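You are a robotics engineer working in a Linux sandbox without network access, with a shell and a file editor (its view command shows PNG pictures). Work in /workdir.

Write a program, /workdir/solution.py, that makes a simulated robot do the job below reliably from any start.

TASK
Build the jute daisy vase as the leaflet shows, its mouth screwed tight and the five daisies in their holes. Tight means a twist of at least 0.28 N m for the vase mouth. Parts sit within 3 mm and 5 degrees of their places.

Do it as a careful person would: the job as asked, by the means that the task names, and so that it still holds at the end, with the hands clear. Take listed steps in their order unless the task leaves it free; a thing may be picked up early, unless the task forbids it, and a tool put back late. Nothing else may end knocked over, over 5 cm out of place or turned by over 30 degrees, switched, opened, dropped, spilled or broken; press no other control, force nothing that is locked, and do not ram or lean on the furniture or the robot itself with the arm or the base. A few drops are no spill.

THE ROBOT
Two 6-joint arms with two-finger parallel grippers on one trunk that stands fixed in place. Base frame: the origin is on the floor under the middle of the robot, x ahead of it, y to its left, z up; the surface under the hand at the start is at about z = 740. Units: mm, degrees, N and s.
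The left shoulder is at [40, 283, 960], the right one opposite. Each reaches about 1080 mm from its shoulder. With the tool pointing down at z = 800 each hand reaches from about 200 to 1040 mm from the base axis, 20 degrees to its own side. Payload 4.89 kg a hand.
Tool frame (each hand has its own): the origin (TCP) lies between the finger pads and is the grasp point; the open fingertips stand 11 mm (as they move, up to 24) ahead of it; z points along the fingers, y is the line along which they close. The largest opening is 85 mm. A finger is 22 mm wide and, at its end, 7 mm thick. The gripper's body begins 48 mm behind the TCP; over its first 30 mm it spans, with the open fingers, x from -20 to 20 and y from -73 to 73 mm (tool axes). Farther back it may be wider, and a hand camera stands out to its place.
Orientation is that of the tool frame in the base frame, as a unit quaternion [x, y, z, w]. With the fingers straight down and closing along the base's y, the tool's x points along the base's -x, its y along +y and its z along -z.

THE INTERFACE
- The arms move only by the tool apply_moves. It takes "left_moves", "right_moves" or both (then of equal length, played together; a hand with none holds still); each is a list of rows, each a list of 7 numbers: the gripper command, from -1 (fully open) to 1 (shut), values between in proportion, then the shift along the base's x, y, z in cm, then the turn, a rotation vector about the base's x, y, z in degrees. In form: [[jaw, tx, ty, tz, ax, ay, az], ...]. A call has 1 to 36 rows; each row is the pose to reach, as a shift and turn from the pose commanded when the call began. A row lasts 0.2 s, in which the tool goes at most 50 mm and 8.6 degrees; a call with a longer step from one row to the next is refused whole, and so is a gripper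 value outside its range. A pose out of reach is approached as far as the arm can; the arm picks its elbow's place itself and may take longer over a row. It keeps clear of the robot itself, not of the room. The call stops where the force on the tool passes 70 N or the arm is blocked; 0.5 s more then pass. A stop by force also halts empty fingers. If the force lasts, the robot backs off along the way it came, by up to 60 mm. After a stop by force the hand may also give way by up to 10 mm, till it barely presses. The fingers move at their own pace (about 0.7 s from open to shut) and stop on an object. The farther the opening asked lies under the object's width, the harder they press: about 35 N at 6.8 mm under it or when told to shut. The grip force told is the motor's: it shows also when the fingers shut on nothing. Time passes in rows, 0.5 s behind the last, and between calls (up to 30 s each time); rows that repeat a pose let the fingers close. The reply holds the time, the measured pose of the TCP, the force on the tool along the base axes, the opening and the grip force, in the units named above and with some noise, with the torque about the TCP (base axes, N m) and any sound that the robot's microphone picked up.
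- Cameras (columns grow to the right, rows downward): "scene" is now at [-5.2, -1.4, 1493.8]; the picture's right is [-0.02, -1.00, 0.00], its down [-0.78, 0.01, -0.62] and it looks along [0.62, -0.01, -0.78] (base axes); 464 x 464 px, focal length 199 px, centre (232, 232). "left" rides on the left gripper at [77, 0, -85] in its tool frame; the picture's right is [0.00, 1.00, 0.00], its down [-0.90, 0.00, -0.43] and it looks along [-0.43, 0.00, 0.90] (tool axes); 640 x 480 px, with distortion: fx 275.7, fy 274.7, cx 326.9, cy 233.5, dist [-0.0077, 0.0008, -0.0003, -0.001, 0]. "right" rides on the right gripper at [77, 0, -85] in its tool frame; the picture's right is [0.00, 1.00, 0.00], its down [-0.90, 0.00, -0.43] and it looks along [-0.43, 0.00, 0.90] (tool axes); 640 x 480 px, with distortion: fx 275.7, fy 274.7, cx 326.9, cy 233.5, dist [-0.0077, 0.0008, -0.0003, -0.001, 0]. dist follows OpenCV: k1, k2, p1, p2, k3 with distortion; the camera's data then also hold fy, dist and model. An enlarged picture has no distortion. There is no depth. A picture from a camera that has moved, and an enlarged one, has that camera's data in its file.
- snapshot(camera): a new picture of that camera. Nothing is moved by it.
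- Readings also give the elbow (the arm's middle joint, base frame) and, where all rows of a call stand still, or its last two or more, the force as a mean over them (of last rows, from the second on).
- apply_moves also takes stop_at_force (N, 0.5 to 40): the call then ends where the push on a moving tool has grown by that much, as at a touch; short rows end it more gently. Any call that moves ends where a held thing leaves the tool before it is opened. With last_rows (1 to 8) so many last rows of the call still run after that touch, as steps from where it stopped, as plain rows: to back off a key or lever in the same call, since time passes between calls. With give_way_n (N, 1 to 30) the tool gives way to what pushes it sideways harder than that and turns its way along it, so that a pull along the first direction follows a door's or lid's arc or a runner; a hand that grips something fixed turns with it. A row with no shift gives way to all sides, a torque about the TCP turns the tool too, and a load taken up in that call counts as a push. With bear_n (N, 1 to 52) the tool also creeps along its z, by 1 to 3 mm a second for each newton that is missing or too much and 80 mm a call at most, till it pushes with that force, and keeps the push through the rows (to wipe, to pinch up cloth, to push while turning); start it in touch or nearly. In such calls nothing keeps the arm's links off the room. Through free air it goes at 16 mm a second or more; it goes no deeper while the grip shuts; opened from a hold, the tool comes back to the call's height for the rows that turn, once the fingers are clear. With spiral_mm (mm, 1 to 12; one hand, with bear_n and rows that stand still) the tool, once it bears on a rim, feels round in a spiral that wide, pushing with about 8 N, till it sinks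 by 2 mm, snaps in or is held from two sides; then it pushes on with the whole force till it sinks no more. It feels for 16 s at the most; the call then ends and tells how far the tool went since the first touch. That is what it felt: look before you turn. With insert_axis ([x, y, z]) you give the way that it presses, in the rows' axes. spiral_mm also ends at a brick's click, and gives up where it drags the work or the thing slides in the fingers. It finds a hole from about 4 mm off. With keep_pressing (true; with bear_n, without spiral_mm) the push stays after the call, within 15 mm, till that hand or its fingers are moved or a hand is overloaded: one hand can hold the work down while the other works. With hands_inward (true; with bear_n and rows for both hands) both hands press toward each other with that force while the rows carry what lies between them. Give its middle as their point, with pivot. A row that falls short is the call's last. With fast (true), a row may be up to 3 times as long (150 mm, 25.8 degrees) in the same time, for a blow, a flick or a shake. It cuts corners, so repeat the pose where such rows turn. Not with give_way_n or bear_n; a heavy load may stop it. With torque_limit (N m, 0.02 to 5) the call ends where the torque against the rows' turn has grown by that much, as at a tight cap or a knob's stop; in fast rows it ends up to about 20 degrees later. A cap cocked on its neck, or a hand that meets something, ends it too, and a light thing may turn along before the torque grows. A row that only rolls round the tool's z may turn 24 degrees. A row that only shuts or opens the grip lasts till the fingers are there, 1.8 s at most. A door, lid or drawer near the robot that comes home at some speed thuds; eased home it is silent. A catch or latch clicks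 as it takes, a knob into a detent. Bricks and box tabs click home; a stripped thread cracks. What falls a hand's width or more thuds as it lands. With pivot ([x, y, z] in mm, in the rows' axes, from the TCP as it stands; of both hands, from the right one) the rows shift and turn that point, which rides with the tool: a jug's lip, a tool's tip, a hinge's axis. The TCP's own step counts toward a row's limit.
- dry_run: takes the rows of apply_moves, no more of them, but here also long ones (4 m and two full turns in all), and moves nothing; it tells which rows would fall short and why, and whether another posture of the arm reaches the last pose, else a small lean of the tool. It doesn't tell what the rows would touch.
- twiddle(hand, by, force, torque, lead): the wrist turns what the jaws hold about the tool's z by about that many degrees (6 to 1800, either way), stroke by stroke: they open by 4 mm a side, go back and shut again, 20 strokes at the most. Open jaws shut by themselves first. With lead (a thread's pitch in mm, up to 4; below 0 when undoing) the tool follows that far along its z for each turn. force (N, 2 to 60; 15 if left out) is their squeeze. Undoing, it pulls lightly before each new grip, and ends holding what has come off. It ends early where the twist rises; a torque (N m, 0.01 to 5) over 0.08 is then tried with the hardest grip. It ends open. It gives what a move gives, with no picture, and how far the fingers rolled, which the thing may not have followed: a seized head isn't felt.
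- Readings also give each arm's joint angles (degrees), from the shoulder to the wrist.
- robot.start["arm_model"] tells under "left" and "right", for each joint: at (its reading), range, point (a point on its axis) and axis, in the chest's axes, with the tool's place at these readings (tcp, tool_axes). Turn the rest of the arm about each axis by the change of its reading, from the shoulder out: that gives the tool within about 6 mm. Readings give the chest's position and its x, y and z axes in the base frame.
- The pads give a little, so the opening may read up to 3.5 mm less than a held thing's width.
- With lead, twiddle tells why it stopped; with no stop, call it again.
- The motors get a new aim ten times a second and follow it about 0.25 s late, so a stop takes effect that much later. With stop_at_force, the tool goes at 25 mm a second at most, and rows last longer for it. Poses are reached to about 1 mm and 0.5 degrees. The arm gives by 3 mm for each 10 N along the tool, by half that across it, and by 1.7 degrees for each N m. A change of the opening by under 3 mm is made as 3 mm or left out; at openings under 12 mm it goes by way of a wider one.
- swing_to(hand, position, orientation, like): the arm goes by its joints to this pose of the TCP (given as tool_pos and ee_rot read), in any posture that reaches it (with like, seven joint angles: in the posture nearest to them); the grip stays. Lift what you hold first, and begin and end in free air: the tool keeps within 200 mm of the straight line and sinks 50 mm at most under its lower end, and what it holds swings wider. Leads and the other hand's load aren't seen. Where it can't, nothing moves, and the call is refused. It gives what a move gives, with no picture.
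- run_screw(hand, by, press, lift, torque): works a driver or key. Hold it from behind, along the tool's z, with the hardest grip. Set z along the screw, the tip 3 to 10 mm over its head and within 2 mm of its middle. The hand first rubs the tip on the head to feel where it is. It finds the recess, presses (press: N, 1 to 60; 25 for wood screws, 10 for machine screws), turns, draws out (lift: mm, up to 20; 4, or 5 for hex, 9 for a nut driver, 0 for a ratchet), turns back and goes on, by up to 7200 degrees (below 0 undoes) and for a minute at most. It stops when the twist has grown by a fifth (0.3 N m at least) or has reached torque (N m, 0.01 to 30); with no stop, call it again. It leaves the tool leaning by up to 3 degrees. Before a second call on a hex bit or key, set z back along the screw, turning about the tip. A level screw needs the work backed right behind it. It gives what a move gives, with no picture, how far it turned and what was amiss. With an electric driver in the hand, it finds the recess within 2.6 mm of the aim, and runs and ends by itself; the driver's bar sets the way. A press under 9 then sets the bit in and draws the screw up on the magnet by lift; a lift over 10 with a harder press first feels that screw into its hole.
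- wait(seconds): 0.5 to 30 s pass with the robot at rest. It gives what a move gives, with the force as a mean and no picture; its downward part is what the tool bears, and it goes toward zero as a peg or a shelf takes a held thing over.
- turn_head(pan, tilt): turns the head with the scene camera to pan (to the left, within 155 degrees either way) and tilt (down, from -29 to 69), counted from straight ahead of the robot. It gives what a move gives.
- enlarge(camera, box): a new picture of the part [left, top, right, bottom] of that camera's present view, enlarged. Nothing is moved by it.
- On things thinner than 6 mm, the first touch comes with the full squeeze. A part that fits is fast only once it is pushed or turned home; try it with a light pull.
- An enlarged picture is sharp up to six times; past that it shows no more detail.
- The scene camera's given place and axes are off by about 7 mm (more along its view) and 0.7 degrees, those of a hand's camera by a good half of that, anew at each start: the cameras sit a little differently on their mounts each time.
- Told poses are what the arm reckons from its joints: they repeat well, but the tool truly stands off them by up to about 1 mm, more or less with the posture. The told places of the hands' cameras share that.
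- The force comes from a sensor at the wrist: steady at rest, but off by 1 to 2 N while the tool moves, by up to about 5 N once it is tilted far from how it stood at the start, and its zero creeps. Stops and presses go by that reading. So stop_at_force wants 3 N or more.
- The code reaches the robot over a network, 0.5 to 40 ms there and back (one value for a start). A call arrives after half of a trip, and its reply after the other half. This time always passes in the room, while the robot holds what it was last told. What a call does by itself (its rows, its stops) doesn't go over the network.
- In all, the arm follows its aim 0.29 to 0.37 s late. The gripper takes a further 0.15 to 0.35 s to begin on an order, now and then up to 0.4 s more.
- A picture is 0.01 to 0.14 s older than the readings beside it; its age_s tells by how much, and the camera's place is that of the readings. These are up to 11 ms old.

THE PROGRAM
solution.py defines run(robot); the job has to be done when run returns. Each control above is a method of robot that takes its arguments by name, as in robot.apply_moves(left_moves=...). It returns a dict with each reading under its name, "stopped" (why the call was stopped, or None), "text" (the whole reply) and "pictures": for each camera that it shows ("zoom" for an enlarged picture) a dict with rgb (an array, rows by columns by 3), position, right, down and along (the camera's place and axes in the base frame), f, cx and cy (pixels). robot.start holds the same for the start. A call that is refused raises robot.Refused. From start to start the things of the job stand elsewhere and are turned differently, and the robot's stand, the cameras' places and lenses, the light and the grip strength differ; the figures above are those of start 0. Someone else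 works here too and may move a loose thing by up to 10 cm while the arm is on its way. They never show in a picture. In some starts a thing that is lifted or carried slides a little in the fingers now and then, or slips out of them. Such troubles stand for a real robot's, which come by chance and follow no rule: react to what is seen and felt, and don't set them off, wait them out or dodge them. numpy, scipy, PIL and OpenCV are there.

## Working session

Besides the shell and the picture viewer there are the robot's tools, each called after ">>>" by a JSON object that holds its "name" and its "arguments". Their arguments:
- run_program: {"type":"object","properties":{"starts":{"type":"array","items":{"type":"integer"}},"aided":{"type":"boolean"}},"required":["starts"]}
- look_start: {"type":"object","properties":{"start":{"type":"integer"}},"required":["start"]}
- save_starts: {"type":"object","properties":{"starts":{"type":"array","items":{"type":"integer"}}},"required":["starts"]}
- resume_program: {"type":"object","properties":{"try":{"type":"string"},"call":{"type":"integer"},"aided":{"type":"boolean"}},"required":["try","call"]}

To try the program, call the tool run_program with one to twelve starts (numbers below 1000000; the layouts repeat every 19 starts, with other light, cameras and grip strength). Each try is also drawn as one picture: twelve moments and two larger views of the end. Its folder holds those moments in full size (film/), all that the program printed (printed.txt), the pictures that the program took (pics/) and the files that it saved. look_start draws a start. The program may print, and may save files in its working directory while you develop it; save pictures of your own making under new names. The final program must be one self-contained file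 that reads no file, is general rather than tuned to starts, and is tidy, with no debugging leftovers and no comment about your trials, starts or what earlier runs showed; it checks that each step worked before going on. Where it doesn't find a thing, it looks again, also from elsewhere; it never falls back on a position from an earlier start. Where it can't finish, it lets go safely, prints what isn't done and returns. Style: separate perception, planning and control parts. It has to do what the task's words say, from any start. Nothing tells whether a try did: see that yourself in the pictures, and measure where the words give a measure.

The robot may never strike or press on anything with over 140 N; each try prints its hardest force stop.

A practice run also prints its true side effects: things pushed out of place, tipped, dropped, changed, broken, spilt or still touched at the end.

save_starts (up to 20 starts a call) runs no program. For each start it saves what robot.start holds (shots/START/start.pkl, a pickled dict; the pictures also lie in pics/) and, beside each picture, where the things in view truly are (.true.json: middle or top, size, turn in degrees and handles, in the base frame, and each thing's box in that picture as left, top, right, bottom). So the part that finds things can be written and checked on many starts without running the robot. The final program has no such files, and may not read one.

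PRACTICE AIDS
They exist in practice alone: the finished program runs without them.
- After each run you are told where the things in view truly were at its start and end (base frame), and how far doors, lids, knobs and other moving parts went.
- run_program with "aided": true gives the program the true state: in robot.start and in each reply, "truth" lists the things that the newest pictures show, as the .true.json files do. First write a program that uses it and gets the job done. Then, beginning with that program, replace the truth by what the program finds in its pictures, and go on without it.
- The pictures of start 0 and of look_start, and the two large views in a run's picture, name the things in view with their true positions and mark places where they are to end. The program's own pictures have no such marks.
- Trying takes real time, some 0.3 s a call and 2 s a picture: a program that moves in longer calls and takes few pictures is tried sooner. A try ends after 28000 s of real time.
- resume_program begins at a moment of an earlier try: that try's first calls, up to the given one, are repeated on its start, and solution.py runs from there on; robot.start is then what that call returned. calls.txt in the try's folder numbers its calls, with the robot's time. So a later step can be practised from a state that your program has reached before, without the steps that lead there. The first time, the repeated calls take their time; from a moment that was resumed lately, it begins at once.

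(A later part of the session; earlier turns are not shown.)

```bash
cd /workdir && cat src/50_motion.py
```

```text
# ======================================================================================
# Planning: the arm's reach, clearances and routes
# ======================================================================================

LEFT, RIGHT = 1, -1
DOWN = frame(-Z, -X)
UPPER_ARM, FOREARM, WRIST_OFFSET, WRIST_LINK, TOOL_LENGTH = 425.0, 392.2, 133.9, 99.7, 242.0
ROLL_LIMIT = 171.0
ROW_SHIFT, ROW_TURN = 45.0, 8.0
WIDE_BERTH = 18.0


def shoulder(side):
    return np.array([60.0, 420.0 * side, 960.0])


class Posture:
    """How an arm stands, elbow up, for each of some tool poses."""

    def __init__(self, side, poses):
        self.pos, self.rot = np.array([p.pos for p in poses]), np.array([p.rot for p in poses])
        axis = self.rot[:, :, 2]
        wrist = self.pos - TOOL_LENGTH * axis
        dx, dy, _ = (wrist - shoulder(side)).T
        yaw = np.arctan2(dy, dx) + np.arcsin(side * WRIST_OFFSET / np.maximum(np.hypot(dx, dy), WRIST_OFFSET))
        forward = np.column_stack([np.cos(yaw), np.sin(yaw), 0 * yaw])
        sideways = np.cross(Z, forward)
        self.link = unit(np.cross(axis, sideways) + 1e-9)
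        self.roll = np.degrees(np.arctan2(np.sum(np.cross(self.rot[:, :, 0], self.link) * axis, 1),
                                          -np.sum(self.rot[:, :, 0] * self.link, 1)))
        joint = wrist - WRIST_LINK * self.link
        out, up = np.sum((joint - shoulder(side)) * forward, 1), joint[:, 2] - shoulder(side)[2]
        self.stretch = np.hypot(out, up)
        self.reachable = ((out > 150) & (self.stretch < UPPER_ARM + FOREARM - 8) & (np.abs(self.roll) < ROLL_LIMIT)
                          & (np.abs(np.sum(axis * sideways, 1)) < 0.95))
        bend = np.arccos(np.clip((FOREARM ** 2 + self.stretch ** 2 - UPPER_ARM ** 2) / (2 * FOREARM * self.stretch), -1, 1))
        slope = (np.arctan2(up, out) - bend)[:, None]
        to_elbow, outer = -np.cos(slope) * forward - np.sin(slope) * Z, joint + 127 * side * sideways
        self.knuckles = np.stack([wrist + 55 * axis, wrist, wrist - 25 * axis, joint, (joint + outer) / 2, outer,
                                  outer + 90 * to_elbow, outer + 180 * to_elbow], 1)


@lru_cache(maxsize=16)
def hand_points(gap):
    """Points on the fingers and on the rest of the hand, in the tool frame."""
    fingers = [box.surface(7.5 if k < 4 else 13) for k, box in enumerate(finger_boxes(gap))]
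    palm = plane_grid(HAND_BOXES[0].high[2] * Z, (10, 10), 10).reshape(-1, 3)
    return np.vstack(fingers), np.vstack([palm, *(box.surface(20) for box in HAND_BOXES)])


def clearances(world, posture, gap, without=(), load=None):
    """For each pose, a row with its distances from the things around."""
    def placed(points):
        return points @ posture.rot.transpose(0, 2, 1) + posture.pos[:, None]

    fingers, body = hand_points(round(gap))
    rows = [world.distances(placed(fingers), without).min(2), world.distances(placed(body), without).min(2) - 2,
            world.distances(posture.knuckles, without).min(2) - 65]
    if load is not None:
        rows.append(world.distances(placed(np.vstack(load.hulls())), without).min(2))
    return np.vstack(rows).T


def room(world, side, poses, gap, without=(), load=None):
    """The least clearance of each pose; far below zero if the arm can't reach it."""
    posture = Posture(side, poses)
    return np.where(posture.reachable, clearances(world, posture, gap, without, load).min(1), -999.0)


def glide(side, start, goal, shift=ROW_SHIFT):
    """Rows along a straight line, turning the way that keeps the last joint within its range."""
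    rolls = Posture(side, [start, goal]).roll

    def between(count):
        shares = np.arange(1, count + 1) / count
        poses = [Pose(start.pos + t * (goal.pos - start.pos), frame(start.axis + t * (goal.axis - start.axis)))
                 for t in shares]
        spins = rolls[0] + shares * (rolls[1] - rolls[0]) - Posture(side, poses).roll
        return [pose @ Pose(rot=turn(Z, spin)) for pose, spin in zip(poses, spins)]

    rough = [start] + between(10)
    angle = 10 * max(norm(rotation_vector(b.rot @ a.rot.T)) for a, b in zip(rough, rough[1:]))
    return between(int(max(norm(goal.pos - start.pos) / shift, angle / ROW_TURN)) + 1)


def rest_of(side, poses, now):
    """The rows that are left of a way on which the tool has halted."""
    nearest = np.argmin([norm(pose.pos - now.pos) + 5 * norm(rotation_vector(pose.rot @ now.rot.T)) for pose in poses])
    return glide(side, now, poses[nearest], 20.0) + poses[nearest + 1:]


def way_out(side, pose, height, inward):
    """Poses that lead up from a pose to a height, and by so much toward the arm's shoulder."""
    above = Pose(at_height(pose.pos, min(pose.pos[2] + 40, height)), pose.rot)
    top = at_height(pose.pos, height) + inward * unit(at_height(shoulder(side) - pose.pos, 0))
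    return [pose, above, Pose(top, pose.rot)]


def route(world, side, start, goal, gap, load=None):
    """Rows that take the tool clear of everything to the goal, or None.

    The clearance asked for grows with the distance from either end.
    """
    margins = room(world, side, [start, goal], gap, load=load) - 1.5
    checked = {}

    def is_free(a, b, growth):
        key = (a.pos.tobytes(), b.pos.tobytes(), a.rot.tobytes(), b.rot.tobytes())
        if key not in checked:
            rows = glide(side, a, b, 12.0)
            checked[key] = (room(world, side, rows, gap, load=load),
                            norm(np.array([row.pos for row in rows])[:, None] - [start.pos, goal.pos]))
        free, away = checked[key]
        return np.all(free > np.clip((margins + growth * away).min(1), -20, WIDE_BERTH))

    ways = [[start, goal]]
    for lift, out, back in sorted(product((0, 35, 70, 110, 160), *[(0, 60, 130, 220)] * 2), key=lambda o: o[0] + sum(o)):
        height = max(start.pos[2], goal.pos[2]) + lift
        ways.append(way_out(side, start, height, out) + way_out(side, goal, height, back)[::-1])
    for growth, way in product((0.25, 0), ways):
        legs = [(a, b) for a, b in zip(way, way[1:]) if not (np.allclose(a.pos, b.pos) and np.allclose(a.rot, b.rot))]
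        if all(is_free(a, b, growth) for a, b in legs):
            return [pose for a, b in legs for pose in (*glide(side, a, b), b)] or [goal]
    return None


def nearest_free(world, side, pose, gap, margin=20.0):
    """The pose itself or one shifted up, back or toward the arm's own side, that has room."""
    shifts = sorted(product((0, -40, -80, -130), (0, 40 * side, 80 * side, 130 * side), (0, 30, 60, 100)), key=norm)
    options = [pose.shifted(np.array(shift, float)) for shift in shifts]
    free = np.nonzero(room(world, side, options, gap) > margin)[0]
    return options[free[0]] if len(free) else None


def camera_pose(place, target, yaw):
    """The tool pose that has the camera at a place, with the target in the part of its picture that is free."""
    rot = turn(Z, yaw) @ DOWN
    rot = turn_onto(rot @ turn(Y, -7) @ Z, target - place) @ rot
    return Pose(place - rot @ MOUNT.pos, rot)


def survey_poses(side, centre):
    """Four views over one half of the board, from all its sides."""
    views = (((10, 400), (0, 300), -90), ((-130, 310), (-25, 290), 0), ((-130, 70), (-25, 100), 0), ((10, 90), (0, 170), 90))
    return [camera_pose(centre + [place[0], side * place[1], 320], centre + [aim[0], side * aim[1], 0], side * yaw)
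            for place, aim, yaw in views]


def look_poses(world, side, tool, target, gap):
    """Two poses near a tool pose, from which the camera sees the target from different sides."""
    options, costs = [], []
    for upright, back, ahead, aside in product((0, 0.5, 1), (115, 160), (0, 45, -35), (-55, 0, 55)):
        rot = turn_onto(tool.axis, unit(tool.axis - upright * (tool.axis + Z))) @ tool.rot
        options.append(Pose(target - rot @ [ahead, aside, back], rot))
        costs.append(12 * abs(upright - 0.5) + 0.3 * (back - 115) + 0.3 * abs(ahead))
    eyes = np.array([option(MOUNT.pos) for option in options])
    sight = target + unit(eyes - target)[:, None] * np.linspace(35, 190, 16)[:, None]
    costs = np.array(costs) + 60 * (world.distance(sight).min(1) < 14) + 999 * (room(world, side, options, gap) < 15)
    worth = 4 * np.minimum(angle_between((eyes - target)[:, None], eyes - target), 28) - costs - costs[:, None]
    pair = np.unravel_index(np.argmax(worth), worth.shape)
    return [options[k] for k in pair] if worth[pair] > -500 else None
```

```bash
cd /workdir && cat src/52_grasps.py
```

```text
# ======================================================================================
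# Planning: grasps and places
# ======================================================================================

APPROACH = 38.0
TIP_DEPTHS = {"ring": (6, 3), "mouth": (5, 2), "block": (-3.5, -6), "daisy": (8, 5, 2.5)}


@dataclass
class Grasp:
    side: int
    tool: Pose
    width: float
    opening: float
    slant: float         # from the tool's z to the part's downward axis, toward the camera's side
    cost: float


@dataclass
class Plan:
    grasp: Grasp
    goal: Pose           # of the part
    builds: bool         # else the part is only put down where it can be taken better


def grip_ways(kind, any_way):
    """The tool's slant and twist against the part, with the sites for the fingertips that go with them.

    A site is the width gripped, a height on the part's axis, depth and slide of the tips from there, and a cost.
    """
    body = kind.bodies[0]
    sites = [(2 * body.radius, (body.low + body.high) / 2, depth, 0, 0.4 * k)
             for k, depth in enumerate(TIP_DEPTHS[kind.shape])]
    if any_way and kind.shape == "daisy":
        stem = kind.bodies[1]
        sites += [(2 * stem.radius, height, depth, slide, 1 + 0.01 * abs(height) + 0.1 * abs(slide))
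                  for height in (-22, stem.low + 12) for depth, slide in ((4, 0), (2, -6), (2, 6))]
        faces = [(body.high - body.low, 0, -4.5, slide, 1.5 + 0.1 * abs(slide)) for slide in (0, -5, 5)]
        yield from ((90, twist, faces) for twist in (90, -90))
    yield from ((slant, 0, sites) for slant in range(-180, 180, 10))


def slant_cost(kind, slant, any_way):
    """How badly a grasp at this slant suits building the part in, or putting it down."""
    if any_way:
        lean = abs(abs(slant) - 80) if kind.shape == "daisy" else abs(slant)
        return (lean / 45) ** 2 if lean <= 60 else np.inf
    if kind.shape == "daisy":
        return ((slant - 50) / 25) ** 2 if 20 <= slant <= 80 else np.inf
    return (slant / 12) ** 2 if abs(slant) <= 30 else np.inf


def grasps(world, side, part, any_way, near=None):
    """The grasps that have room, the best first."""
    kind, options = part.kind, []
    base = frame(-part.pose.axis, Z if abs(part.pose.axis[2]) < 0.99 else X)
    spins = range(0, 360, 30 if any_way and abs(part.pose.axis[2]) > 0.9 else 10)
    for (slant, twist, sites), spin in product(grip_ways(kind, any_way), spins):
        rot = base @ turn(Z, spin) @ turn(Y, -slant) @ turn(Z, twist)
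        lean, bank = np.degrees([np.arccos(np.clip(-rot[2, 2], -1, 1)), np.arcsin(np.clip(rot[2, 1], -1, 1))])
        cost = slant_cost(kind, slant, any_way) + (lean / 45) ** 2 + (bank / 20) ** 2
        if lean > 62 or abs(bank) > 42 or cost == np.inf:
            continue
        if near is not None:
            cost += norm(rotation_vector(rot @ near.rot.T)) / 60
        for (width, height, depth, slide, extra), spare in product(sites, (16, 9)):
            tool = Pose(part.pose(height * Z) + rot @ [slide, 0, depth - tip_ahead(width)], rot)
            options.append(Grasp(side, tool, width, width + spare, slant, cost + extra + 0.6 * (spare < 16)))
    if not options:
        return []
    posture = Posture(side, [grasp.tool for grasp in options])
    for grasp, roll, stretch in zip(options, posture.roll, posture.stretch):
        grasp.cost += (abs(roll) / 150) ** 4 + (stretch / 790) ** 12
    options = [grasp for grasp, ok in zip(options, posture.reachable) if ok]
    for backed, shut in ((0, True), (0, False), (12, False), (APPROACH, False)):
        kept = []
        for gap in {grasp.width if shut else grasp.opening for grasp in options}:
            group = [grasp for grasp in options if (grasp.width if shut else grasp.opening) == gap]
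            posture = Posture(side, [grasp.tool @ Pose(-backed * Z) for grasp in group])
            rows = clearances(world, posture, gap, [part] if shut else [])
            for grasp, row, ok in zip(group, rows, posture.reachable):
                if ok and row.min() > 1.2:
                    grasp.cost += (backed == 0) * 3 * np.exp(-row / 2.5).sum()
                    kept.append(grasp)
        options = kept
    return sorted(options, key=lambda grasp: grasp.cost)


def free_seat(world, step, side):
    """Where this step's part is to sit; of two free holes, the one that is harder to reach later."""
    base = world.base_of(step)
    seats = [base.pose @ Pose(place) for place in step.places]
    taken = [part.pose(part.kind.bottom * Z) for part in world.built if part.kind is step.kind]
    seats = [seat for seat in seats if all(norm((seat.pos - tip)[:2]) > 10 for tip in taken)]
    return max(seats, key=lambda seat: norm(seat.pos - shoulder(side)))


def final_seat(world, step, side):
    """Where this step's part sits in the end; the mouth is first set on its thread."""
    return free_seat(world, step, side).shifted(-THREAD_LENGTH * (step.kind is MOUTH) * Z)


def hover_shift(world, kind, seat, tool):
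    """From the seat to where the held part and what it goes on can be seen in one picture."""
    up = (world.vase_top() + 9 - seat.pos[2] - kind.bottom) * Z
    if kind.shape == "daisy":
        return up
    return up + 6 * Z - unit(at_height(tool.rot[:, 0], 0)) * (kind.radius + (34 if kind is BLOCK else 20))


def lowest_stand(world, side, tool, gap):
    """How far above this pose the hand has to stay for want of room."""
    lifts = np.arange(0, 70, 1.0)
    free = room(world, side, [tool.shifted(lift * Z) for lift in lifts], gap) > 2.5
    return lifts[free][0] if free.any() else np.inf


def seat_spin(world, side, held, width, seat, roll):
    """The seat turned about its axis as suits the hand best, or None. held is in the tool frame."""
    kind = held.kind
    options = [seat @ Pose(rot=turn(Z, spin)) for spin in range(0, 360, 90 if kind is BLOCK else 10)]
    tools = [option @ held.pose.inverse() for option in options]
    posture = Posture(side, tools)
    costs = np.abs(posture.roll - roll) / 200 + (np.abs(posture.roll) / 150) ** 4
    if kind.shape == "daisy":
        off_side = angle_between(posture.rot[:, :, 1], side * X)
        costs += np.where(off_side < 42, (off_side / 20) ** 2, np.inf)
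    costs[~posture.reachable] = np.inf
    for k in np.argsort(costs)[:np.isfinite(costs).sum()]:
        tool = tools[k]
        low = tool.shifted(max(0, world.post.pose.pos[2] - 50 - seat.pos[2]) * Z) if kind.shape == "ring" else tool
        hover = tool.shifted(hover_shift(world, kind, seat, tool))
        poses = [low.shifted(2 * Z), low @ Pose(-APPROACH * Z), hover]
        if room(world, side, poses, width + 9).min() > 2:
            return options[k]
    return None


def resting_places(world, kind, without):
    """Level spots with much room around them that both hands reach, with the ways to lie there."""
    spots = world.board(plane_grid([-60, 0, 0], (150, 300), 20.0).reshape(-1, 3))
    beyond = (np.abs(world.board.local(spots)[:, :2]) - BOARD.high[:2]).max(1)
    spots[beyond > 0, 2] = TABLE_Z
    size = max(kind.radius, (kind.top - kind.bottom) / 2)
    space = world.distances(spots + 12 * Z, without)[1:].min(0) - size
    stretch = np.max([Posture(side, [Pose(spot, DOWN) for spot in spots]).stretch for side in (LEFT, RIGHT)], 0)
    worth = np.minimum(space, 75) - 0.3 * np.maximum(stretch - 700, 0) - 0.04 * norm(spots - world.board.pos)
    worth -= 999 * (np.abs(beyond) < size + 8)
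    for spot in spots[np.argsort(-worth)[:3]]:
        if kind.shape != "daisy":
            yield [Pose(spot - kind.bottom * Z)]
            continue
        head, stem = kind.bodies
        rise = np.arctan2(head.radius - stem.radius, stem.high - stem.low)
        ups = [np.cos(rise) * heading(yaw) + np.sin(rise) * Z for yaw in range(0, 360, 30)]
        yield [Pose(at_height(spot + size * up, spot[2] + head.radius + 0.5), frame(up, Z)) for up in ups]


def rest_pose(world, side, held, width, without=()):
    """A pose in which the held part can be put down the right way up, or lying, or None."""
    for poses in resting_places(world, held.kind, without):
        options = [(pose @ Pose(rot=turn(Z, spin))).shifted(drop * Z)
                   for pose in poses for spin in range(0, 360, 15) for drop in (0, 4)]
        tools = [option @ held.pose.inverse() for option in options]
        posture = Posture(side, tools)
        costs = (angle_between(posture.rot[:, :, 2], -Z) / 45) ** 2 + (posture.rot[:, 2, 1] / 0.2) ** 2
        costs += (posture.roll / 150) ** 4 + np.resize([0, 1], len(options))
        order = [k for k in np.argsort(costs) if posture.reachable[k] and costs[k] < 9][:40]
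        if order:
            free = np.min([room(world, side, [tools[k] for k in order], gap, without) for gap in (width, width + 12)], 0)
            if free.max() > 1.5:
                return options[order[np.argmax(free > 1.5)]]
    return None


def first_distinct(options, count):
    """The first grasps of the list that differ in slant, width or depth."""
    distinct = {}
    for grasp in options:
        distinct.setdefault((grasp.slant, grasp.width, round(grasp.tool.pos[2] / 4)), grasp)
    return list(distinct.values())[:count]


def plan_move(world, step, part, sides, near=None):
    """How to build a part in; if it can't be taken so, how to put it down where it can."""
    others = replace(world, loose=[other for other in world.loose if other is not part])
    for builds in (True, False) if step else (False,):
        options = [grasp for side in sides for grasp in first_distinct(grasps(world, side, part, not builds, near), 25)]
        for grasp in sorted(options, key=lambda g: g.cost + 0.5 * sides.index(g.side)):
            held, side = Part(part.kind, grasp.tool.inverse() @ part.pose), grasp.side
            if builds:
                roll = Posture(side, [grasp.tool]).roll[0]
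                goal = seat_spin(others, side, held, grasp.width, free_seat(world, step, side), roll)
            else:
                goal = rest_pose(others, side, held, grasp.width)
            if goal is not None:
                return Plan(grasp, goal, builds)
    return None
```

```bash
cd /workdir && cat src/60_control.py
```

```text
# ======================================================================================
# Control: the arms and the cameras
# ======================================================================================

STROKE_END = 162.0      # the wrist's roll, either way, while it screws


class Trouble(Exception):
    """Something did not go as planned; the table has to be looked at again."""


class Unfinished(Exception):
    """The job can't be taken any further."""


def zoom_box(camera, focal, centre, size, points):
    """The part of a camera's picture that holds the points, at no more than sixfold enlargement."""
    local = camera.local(points)
    pixels = local[:, :2] / np.maximum(local[:, 2:], 20) * focal + centre
    low, high = np.clip([pixels.min(0) - 8, pixels.max(0) + 8], 0, size)
    half = size * np.clip(np.max((high - low) / size), 1 / 5.9, 1) / 2
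    middle = np.clip((low + high) / 2, half, size - half)
    return [int(round(v)) for v in (*(middle - half), *(middle + half))]


class Head:
    def __init__(self, robot):
        self.robot, self.camera = robot, Camera("scene")
        robot.turn_head(pan=0.0, tilt=45.0)
        picture = robot.snapshot(camera="scene")["pictures"]["scene"]
        self.whole = View(picture, self.camera)

    def look(self, points):
        whole = self.whole
        box = zoom_box(whole.told @ self.camera.correction, whole.f, whole.centre, np.array(whole.valid.shape[::-1]), points)
        return View(self.robot.enlarge(camera="scene", box=box)["pictures"]["zoom"], self.camera)


class Arm:
    def __init__(self, robot, side):
        self.robot, self.side = robot, side
        self.name = "left" if side == LEFT else "right"
        self.camera = Camera(self.name)
        self.asked_gap = MAX_GAP
        self.held = None        # the part in the fingers, in the tool frame
        self.read(robot.start)
        self.aim = self.pose.pos    # where the tool is reckoned to have been told to go

    def read(self, reply):
        def value(key):
            return np.array(reply[f"{self.name}_{key}"], float)

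        self.pose = Pose(value("tool_pos"), Rotation.from_quat(value("ee_rot")).as_matrix())
        self.force, self.torque = value("ft_force"), value("ft_torque")
        self.gap, self.squeeze = float(value("finger_gap")), float(value("grasp_force"))
        return reply

    @property
    def roll(self):
        return Posture(self.side, [self.pose]).roll[0]

    def send(self, poses, **options):
        """One call of rows. The reading scatters about the aim, so only a part of their difference is made up for."""
        jaw = float(np.clip(1 - 2 * self.asked_gap / MAX_GAP, -1, 1))
        rows = [[jaw, *((pose.pos - self.aim) / 10).tolist(), *rotation_vector(pose.rot @ self.pose.rot.T).tolist()]
                for pose in poses]
        stopped = self.read(self.robot.apply_moves(**{f"{self.name}_moves": rows}, **options))["stopped"]
        miss = self.pose.pos - poses[-1].pos
        self.aim = self.pose.pos - (0 if stopped or norm(miss) > 2 else 0.65 * miss)
        return stopped

    def still(self, count):
        return [Pose(self.aim, self.pose.rot)] * count

    def play(self, poses, **options):
        """Runs through the poses. Returns why it was stopped, or None."""
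        alarms = 0
        while poses:
            stopped = self.send(poses[:36], **options)
            alarm = bool(stopped) and "left the tool" in stopped and alarms < 4
            if alarm and self.held is not None:
                self.send(self.still(3))
            if self.held is not None and not self.grips():
                self.held = None
                raise Trouble("it slipped out of the fingers")
            if stopped and not alarm:
                return stopped
            alarms += alarm
            poses = rest_of(self.side, poses, self.pose) if alarm else poses[36:]
        return None

    def move(self, goal, shift=ROW_SHIFT):
        rows = glide(self.side, self.pose, goal, shift)
        return self.play(rows + rows[-1:])

    def feel(self, goal, force):
        """Goes slowly to the goal, and stops at a touch. Tells whether there was one."""
        return self.play(glide(self.side, self.pose, goal, 5.0), stop_at_force=force) is not None

    def creep(self, goal, force, steps):
        """Like feel, but straight down onto the goal, and in steps."""
        rise = (self.pose.pos[2] - goal.pos[2]) * Z
        return any(self.feel(goal.shifted(share * rise), force) for share in np.linspace(1, 0, steps + 1)[1:])

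    def feel_round(self, force, width):
        """Presses the held part down lightly and moves it in a spiral till it finds its way in."""
        self.play(self.still(4), bear_n=force, spiral_mm=width, insert_axis=[0, 0, -1])

    def set_gap(self, gap):
        self.asked_gap = min(gap, MAX_GAP)
        for _ in range(5):
            before = self.gap
            stopped = self.send(self.still(2))
            if not stopped and (abs(self.gap - self.asked_gap) < 1 or abs(self.gap - before) < 0.5):
                return

    def grips(self):
        return self.squeeze > 0.7 and self.gap > 0.8

    def grip(self, width, under):
        """Shuts the fingers to so much under a width. Tells whether a thing of about that width is between them."""
        self.set_gap(max(width - under, 0))
        return self.grips() and width - under < self.gap < width + 4

    def release(self, spare):
        """Opens the fingers to so much more than the held part's width."""
        width = 2 * self.held.kind.radius if self.held is not None and self.gap > 13 else self.gap
        self.held = None
        self.set_gap(max(width + spare, 13))

    def look(self, points=None):
        """A picture of the hand's camera, enlarged on the points or else on what the fingers leave free."""
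        box = [70, 0, 582, 384]
        if points is not None:
            box = zoom_box(self.pose @ MOUNT @ self.camera.correction, HAND_FOCAL, HAND_CENTRE, HAND_SIZE, points)
        view = View(self.robot.enlarge(camera=self.name, box=box)["pictures"]["zoom"], self.camera)
        view.hide_hand(self.pose, self.gap)
        return view

    def screwed(self, degrees):
        return self.pose @ Pose(THREAD_PITCH * degrees / 360 * Z, turn(Z, degrees))

    def screw(self, degrees, pace, torque):
        """Turns clockwise along the thread, by pace a row. Tells whether the torque ended it."""
        angles = np.linspace(0, degrees, int(degrees / pace) + 2)[1:]
        return self.send([self.screwed(angle) for angle in (*angles, degrees)], torque_limit=torque) is not None

    def wind_up(self, torque):
        """Screws on slowly till the wrist bears a torque at rest, or can't roll on. Returns the most that it bore."""
        most = 0.0
        for _ in range(25):
            if most >= torque or self.roll > STROKE_END - 35:
                break
            if self.screw(34, 1.0, torque):
                for _ in range(4):
                    self.send([self.screwed(0.75)] * 3)
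                    most = max(most, abs(self.torque @ self.pose.axis))
                    if most >= torque:
                        break
        return most
```

```bash
cd /workdir && cat src/70_job.py
```

```text
# ======================================================================================
# The job
# ======================================================================================

TIGHT = 0.28            # N m, as the task asks
TIGHTEN_TO = 0.7        # the mouth rubs on the rings before it is home, so the twist is taken well past that
PASSES = 7              # at building a part in or at setting things right, for each part


class Job:
    def __init__(self, robot):
        self.troubles = (Trouble, robot.Refused)
        self.arms = {side: Arm(robot, side) for side in (LEFT, RIGHT)}
        self.head = Head(robot)
        self.world = None
        self.side = LEFT    # of the arm that was last at work
        self.ready = False  # whether the fixtures are found and the cameras calibrated
        self.stale = False  # whether the loose parts may have moved since they were listed
        self.astray = False  # whether a part was taken up and has not been accounted for since

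    # ---- getting about ----

    def travel(self, arm, goal):
        gap = arm.gap if arm.held else max(arm.gap, arm.asked_gap)
        rows = route(self.world, arm.side, arm.pose, goal, gap, arm.held)
        if rows is None:
            raise Trouble("there is no free way")
        if arm.play(rows):
            raise Trouble("the arm was stopped on its way")

    def park(self, arm):
        place = Pose([440, 530 * arm.side, 1050], DOWN)
        if norm(arm.pose.pos - place.pos) < 20:
            return
        if self.world is None:
            arm.move(place)
        else:
            self.travel(arm, place)

    def use(self, side):
        self.park(self.arms[-side])
        self.side = side
        return self.arms[side]

    def back_off(self, arm):
        """Draws an empty hand back along its fingers, then any hand up till it and its load are clear."""
        if arm.held is None:
            back = arm.pose @ Pose(-APPROACH * Z)
            now, then = clearances(self.world, Posture(arm.side, [arm.pose, back]), arm.gap).min(1)
            if then > min(now, 0):
                arm.move(back, 20.0)
        options = [arm.pose.shifted(lift * Z) for lift in range(0, 181, 10)]
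        free = clearances(self.world, Posture(arm.side, options), arm.gap, load=arm.held).min(1) > 12
        if not free[0]:
            arm.move(options[np.argmax(free) if free.any() else 5], 20.0)

    # ---- looking round ----

    def sweep(self, shift=(0, 0)):
        """Pictures of the table from both hands; the pattern may be shifted ahead and outward."""
        views = []
        for side in (self.side, -self.side):
            arm = self.use(side)
            arm.asked_gap = MAX_GAP
            for pose in survey_poses(side, self.world.board([shift[0], side * shift[1], 0])):
                pose = nearest_free(self.world, side, pose, MAX_GAP)
                if pose is not None:
                    self.travel(arm, pose)
                    views.append(arm.look())
        return views

    def take_stock(self):
        """Finds the board, the post, the leaflet and the parts, and calibrates the cameras on the way."""
        for arm in self.arms.values():
            self.park(arm)
        table = Box((450, -520, TABLE_Z), (950, 520, TABLE_Z)).surface()
        for points in (table, table * [1.2, 2, 1]):
            overview = self.head.look(points)
            board = find_board([overview], (700, 0), (320, 400), range(-30, 31, 5))
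            if board is not None:
                break
        else:
            raise Unfinished("the board is not in sight")
        self.world = World(board, Part(POST, board.shifted(POST_HEIGHT * Z)))
        views = self.sweep()
        calibrate(views, board(plane_grid([30, 0, 6], (230, 480), 0.8)))
        for arm in self.arms.values():
            refine_by_fingers(arm.camera, [view for view in views if view.camera is arm.camera])
        for view in views:
            view.pose = view.told @ view.camera.correction
        yaw = signed_angle(X, board.rot[:, 0], Z)
        board = fit_board(views, find_board(views, board.pos, (50, 50), yaw + np.arange(-6, 7, 2)) or board)
        align_scene_camera(overview, board)
        for camera in (self.head.camera, *(arm.camera for arm in self.arms.values())):
            measure_blue(camera, [view for view in (overview, *views) if view.camera is camera], board)
        post = fit_part(views, POST, board.shifted(POST_HEIGHT * Z), [2, 2, 0, 0, 0, 0], (4, 3, 2, 1))
        self.world, self.ready = World(board, post), True
        self.list_parts(views)

    def list_parts(self, views):
        world = self.world
        world.leaflet = find_leaflet(views, world.board) or world.leaflet
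        wanted = [step.kind for step in world.steps_left()]
        world.loose = find_parts(views, replace(world, loose=[]), wanted, world.board([10, 0, 0]), (210, 500))
        self.stale = False

    def search(self, kind):
        """Looks over the table again, and farther out as long as no part of this kind shows."""
        world = self.world
        self.list_parts(self.sweep())
        for shift in ((-200, 0), (60, 40), (-30, 260), (-220, 260)):
            missing = Counter(step.kind for step in world.steps_left()) - Counter(part.kind for part in world.loose)
            if any(part.kind is kind for part in world.loose):
                return
            centre, reach = world.board([shift[0], 0, 0]), (220, 500 + shift[1])
            world.loose += find_parts(self.sweep(shift), world, list(missing.elements()), centre, reach)

    def look_from_two_sides(self, arm, part, tool):
        """Two pictures of a part, from near a tool pose."""
        kind = part.kind
        arm.asked_gap = MAX_GAP
        poses = look_poses(self.world, arm.side, tool, part.pose((kind.top + kind.bottom) / 2 * Z), MAX_GAP)
        if poses is None:
            raise Trouble("there is no room to look at it")
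        views = []
        for pose in sorted(poses, key=lambda p: norm(p.pos - arm.pose.pos)):
            self.travel(arm, pose)
            views.append(arm.look(np.vstack(part.hulls(30))))
        return views

    def look_at_vase(self, arm, part):
        """Pictures of a part on or over the vase, from the hand and from the head.

        Once the block is in, both are set right by it.
        """
        blocks = [other for other in self.world.built if other.kind is BLOCK]
        points = np.vstack([hull for other in (part, *blocks) for hull in other.hulls(10 if blocks else 20)])
        views = [arm.look(points), self.head.look(points)]
        views[1].hide_hand(arm.pose, arm.gap)
        views = without(views, [hull for other in self.world.built if other.kind.shape == "daisy" for hull in other.hulls(1)])
        for block, (view, bare) in product(blocks, zip(views, without(views, part.hulls(1.5)))):
            view.pose = view.pose.shifted(-block_offset(bare, block))
        return views

    # ---- picking up and putting down ----

    def choose_move(self, step):
        """The part to take next and how: one of the step's kind, or else one that lies in its way."""
        world, sides = self.world, [self.side, -self.side]
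        if not any(part.kind is step.kind for part in world.loose):
            self.search(step.kind)
        wanted = [part for part in world.loose if part.kind is step.kind]
        if not wanted:
            raise Unfinished(f"no {step.kind.name} is to be found")
        plans = [(part, plan) for part in wanted for plan in [plan_move(world, step, part, sides)] if plan]
        if plans:
            return min(plans, key=lambda pair: pair[1].grasp.cost + 10 * (not pair[1].builds))
        points = np.vstack(wanted[0].hulls())
        for part in sorted(world.loose, key=lambda other: other.distance(points).min())[1:3]:
            plan = plan_move(world, None, part, sides)
            if plan:
                return part, plan
        raise Trouble("there is no room to grasp it")

    def pick(self, arm, part, grasp):
        arm.asked_gap = grasp.opening
        self.travel(arm, grasp.tool @ Pose(-APPROACH * Z))
        arm.set_gap(grasp.opening)
        if not is_there(arm.look(np.vstack(part.hulls(20))), part):
            raise Trouble("it has been moved")
        touched = arm.feel(grasp.tool, 7.0)
        if touched and norm(arm.pose.pos - grasp.tool.pos) > 2.5:
            raise Trouble("the fingers met something on their way")
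        if not arm.grip(grasp.width, part.kind.pinch):
            arm.set_gap(grasp.opening)
            raise Trouble("the fingers did not close on it")
        arm.held = Part(part.kind, arm.pose.inverse() @ part.pose)
        self.world.loose.remove(part)
        self.astray = True
        arm.move(arm.pose.shifted(30 * Z), 10.0)
        self.back_off(arm)

    def put_down(self, arm):
        """Lays the held part on a free spot."""
        held = arm.held
        goal = rest_pose(self.world, arm.side, held, arm.gap)
        if goal is None:
            raise Trouble("there is no free spot to put it down")
        tool = goal @ held.pose.inverse()
        self.travel(arm, tool.shifted(25 * Z))
        arm.feel(tool, 4.0)
        arm.release(10)
        self.world.loose.append(Part(held.kind, goal))
        self.astray = False
        self.back_off(arm)

    # ---- building in ----

    def measure(self, arm, base):
        """Sees how the held part sits in the fingers, against the thing that it goes on.

        Returns how far the part's lower end was from where it was thought to be.
        """
        held = arm.held
        expected = Part(held.kind, arm.pose @ held.pose)
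        if held.kind.shape == "daisy":
            sunk = max(base.pose(BLOCK.top * Z)[2] - expected.pose(held.kind.bottom * Z)[2], 0)
            seen = fit_held_daisy(self.look_at_vase(arm, expected), held, arm.pose, arm.gap, sunk)
        else:
            view = arm.look(np.vstack([*expected.hulls(8), base.hulls(6)[0]]))
            found = fit_base(without([view], expected.hulls(1.5))[0], base)
            base.pose = found.pose if found.score > 0.3 else base.pose
            seen = fit_held([view], held, arm.pose, arm.gap)
        if seen.score < SURE:
            raise Trouble("it can't be made out in the fingers")
        held.pose = arm.pose.inverse() @ seen.pose
        return norm(seen.pose(held.kind.bottom * Z) - expected.pose(held.kind.bottom * Z))

    def line_up(self, arm, step):
        """Brings the held part just over its way in. Returns its seat."""
        world, kind, base = self.world, step.kind, self.world.base_of(step)
        for _ in range(3):
            seat = seat_spin(world, arm.side, arm.held, arm.gap, free_seat(world, step, arm.side), arm.roll)
            if seat is None:
                raise Trouble("it sits askew in the fingers")
            place, tool = base.pose.inverse() @ seat, seat @ arm.held.pose.inverse()
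            self.travel(arm, tool.shifted(hover_shift(world, kind, seat, tool)))
            if self.measure(arm, base) < 5:
                break
        entry = base.pose @ place.shifted((base.kind.top + 5 - place.pos[2] - kind.bottom) * Z)
        tool = entry @ arm.held.pose.inverse()
        arm.move(Pose(at_height(tool.pos, arm.pose.pos[2]), tool.rot), 15.0)
        arm.feel(tool, 5.0)
        if kind.shape == "daisy":
            self.measure(arm, base)
            arm.move(entry @ arm.held.pose.inverse())
        return base.pose @ place

    def slide_down(self, arm, seat):
        """Takes a ring down the post as far as the hand can follow. Tells whether it went on.

        The grip flattens the ring, and the post's cone makes it round again.
        """
        ring, tool = arm.held.kind, seat @ arm.held.pose.inverse()
        entered = tool.shifted((self.world.post.pose.pos[2] - 9 - seat.pos[2] - ring.bottom) * Z)
        if arm.creep(entered, 15.0, 5):
            arm.feel_round(12, 3)
            if arm.pose.pos[2] > entered.pos[2] + 1:
                return False
        low = tool.pos[2] + lowest_stand(self.world, arm.side, tool, 2 * ring.radius + 8)
        for _ in range(3):
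            arm.feel(Pose(at_height(arm.aim, low), tool.rot), 20.0)
            if arm.pose.pos[2] < low + 4:
                break
            arm.feel_round(12, 2)
        arm.release(8)
        return True

    def set_on(self, arm, seat):
        """Sets the mouth or the block into its seat. Tells whether it got there."""
        tool = seat @ arm.held.pose.inverse()
        arm.creep(arm.pose.shifted(-4 * Z), 6.0, 1)
        for _ in range(2):
            arm.feel(tool.shifted(-2.5 * Z), 6.0)
            if arm.pose.pos[2] < tool.pos[2] + 1.5:
                arm.release(10)
                return True
            arm.feel_round(8, 3)
            tool = Pose(at_height(arm.pose.pos, tool.pos[2]), tool.rot)
        return False

    def plant(self, arm, seat):
        """Lowers a daisy's stem into its hole. Tells whether it got there."""
        tool = seat @ arm.held.pose.inverse()
        if not arm.creep(tool.shifted((HOLE_DEPTH - 4) * Z), 4.0, 4):
            arm.feel(tool.shifted(-2 * Z), 4.0)
        if arm.pose.pos[2] > tool.pos[2] + 3:
            return False
        if self.measure(arm, next(part for part in self.world.built if part.kind is BLOCK)) > 6:
            return False
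        arm.release(7)
        return True

    def insert(self, arm, step):
        seat_it = {"ring": self.slide_down, "daisy": self.plant}.get(step.kind.shape, self.set_on)
        for _ in range(4):
            if seat_it(arm, self.line_up(arm, step)):
                return
            arm.move(arm.pose.shifted(8 * Z), 4.0)
            self.back_off(arm)
        raise Trouble("it does not go in")

    def tighten(self, arm, rise):
        """Screws the mouth down stroke by stroke from so far up its thread, till it bears the twist."""
        cup, post = MOUTH.bodies[0], self.world.post.pose
        width = 2 * cup.radius
        grip = post(((cup.low + cup.high) / 2 - TIP_DEPTHS["mouth"][0] + tip_ahead(width)) * Z)
        left, borne = rise / THREAD_PITCH * 360, 0.0
        arm.asked_gap = width + 10
        while borne < TIGHTEN_TO and left > -500:
            level = Pose(grip + max(left, 0) / 360 * THREAD_PITCH * Z, turn_onto(arm.pose.axis, -Z) @ arm.pose.rot)
            arm.move(level @ Pose(rot=turn(Z, -arm.roll - STROKE_END)), 20.0)
            if not arm.grip(width, MOUTH.pinch):
                arm.release(20)
                raise Trouble("the fingers did not close on it")
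            stroke = min(left - 50, 2 * STROKE_END)
            if stroke < 5 or arm.screw(stroke, 20.0, TIGHT) or stroke < 2 * STROKE_END:
                borne = max(borne, arm.wind_up(TIGHTEN_TO))
            left -= max(arm.roll + STROKE_END, 60)
            arm.release(10)
        if borne < TIGHT + 0.05:
            raise Trouble("it does not get tight")
        print(f"The mouth is tight: it bore {borne:.2f} N m.")

    def see_seated(self, views, kind, seat):
        if kind.shape == "ring":
            post = Cylinder(kind.top + 9, self.world.post.pose.pos[2] - seat.pos[2], 14.5)
            views = without(views, [seat(post.surface())])
        return fit_built(views, kind, seat)

    def count_in(self, seen, seat):
        rot = seen.pose.rot if seen.kind.shape == "daisy" else frame(Z, seen.pose.rot[:, 0])
        self.world.built.append(Part(seen.kind, Pose(at_height(seen.pose.pos, seat.pos[2]), rot)))
        self.astray = False

    def finish(self, arm, step, rise=THREAD_LENGTH):
        """Screws the part down if it is the mouth, draws the hand clear, and checks that the part sits right."""
        seat = final_seat(self.world, step, arm.side)
        with self.world.reserved(step.kind, seat) as part:
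            if step.kind is MOUTH:
                self.tighten(arm, rise)
            self.back_off(arm)
            seen = self.see_seated(self.look_at_vase(arm, part), step.kind, seat)
        if not sits_in(seen, seat):
            raise Trouble("it does not sit in its place")
        self.count_in(seen, seat)

    # ---- the order of the work ----

    def advance(self, step):
        """Takes one part and builds it in, or moves it to a better spot."""
        world = self.world
        part, plan = self.choose_move(step)
        arm = self.use(plan.grasp.side)
        seen = refit(self.look_from_two_sides(arm, part, plan.grasp.tool), part)
        if seen.score < SURE:
            raise Trouble("it is not where it was")
        part.pose = seen.pose
        if seen.kind is not part.kind:
            for other in world.loose:
                other.kind = part.kind if other.kind is seen.kind else other.kind
            part.kind = seen.kind
            return
        plan = plan_move(world, step if part.kind is step.kind else None, part, [arm.side], plan.grasp.tool)
        if plan is None:
            return
        self.pick(arm, part, plan.grasp)
        if plan.builds:
            self.insert(arm, step)
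            self.finish(arm, step)
        else:
            self.put_down(arm)

    def inspect(self, step):
        """Looks on the vase for a part that has got away. Tells whether it is in its seat or caught above it."""
        world, kind, arm = self.world, step.kind, self.arms[self.side]
        seat, top = final_seat(world, step, arm.side), at_height(world.post.pose.pos, world.vase_top())
        with world.reserved(kind, seat) as part:
            self.back_off(arm)
            views = self.look_from_two_sides(arm, part, Pose(seat.pos, DOWN))[:1] + self.look_at_vase(arm, part)
            seen = self.see_seated(views, kind, seat)
            on_thread = kind is MOUTH and sits_in(seen, seat, THREAD_LENGTH)
            if on_thread:
                self.travel(arm, Pose(seat.pos + 70 * Z, DOWN))
        if on_thread:
            self.finish(arm, step, seen.pose.pos[2] - seat.pos[2])
        elif sits_in(seen, seat):
            self.count_in(seen, seat)
        elif kind in ROUND_KINDS and (caught := fit_caught(views, kind, top)).score > SURE:
            world.loose.append(caught)
        else:
            return False
        return True

    def let_go(self, arm):
        self.back_off(arm)
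        if arm.held is not None:
            self.put_down(arm)

    def recover(self, step):
        """After trouble: frees the hand and finds out where the parts are."""
        arm = self.arms[self.side]
        if arm.held is not None or not self.astray:
            self.let_go(arm)
        found = self.astray and self.inspect(step)
        self.astray = False
        if not found:
            self.search(step.kind)
        self.stale = False

    def build(self):
        passes = Counter()
        while not self.ready or self.world.steps_left():
            step = self.world.steps_left()[0] if self.ready else STEPS[0]
            passes[step.kind] += 1
            if passes[step.kind] > PASSES * STEPS.count(step):
                raise Unfinished(f"the {step.kind.name} could not be built in")
            try:
                if not self.ready:
                    self.take_stock()
                elif self.stale:
                    self.recover(step)
                else:
                    self.advance(step)
            except self.troubles as trouble:
                print(f"{step.kind.name}: {trouble}; looking again.")
                self.stale = True

    def leave(self):
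        """Ends with both hands empty and clear of the work."""
        arm = self.arms[self.side]
        with suppress(*self.troubles):
            if self.world and (self.stale or arm.held is not None):
                self.let_go(arm)
        with suppress(*self.troubles):
            if arm.held is not None:
                arm.feel(Pose(at_height(arm.pose.pos, TABLE_Z), arm.pose.rot), 4.0)
                arm.release(10)
                self.back_off(arm)
        for arm in self.arms.values():
            with suppress(*self.troubles):
                self.park(arm)


def run(robot):
    job = Job(robot)
    try:
        job.build()
        print("The vase is built.")
    except Unfinished as reason:
        left = ", ".join(step.kind.name for step in (job.world.steps_left() if job.world else STEPS))
        print(f"Stopped, as {reason}. Not built in: {left}.")
    job.leave()
```

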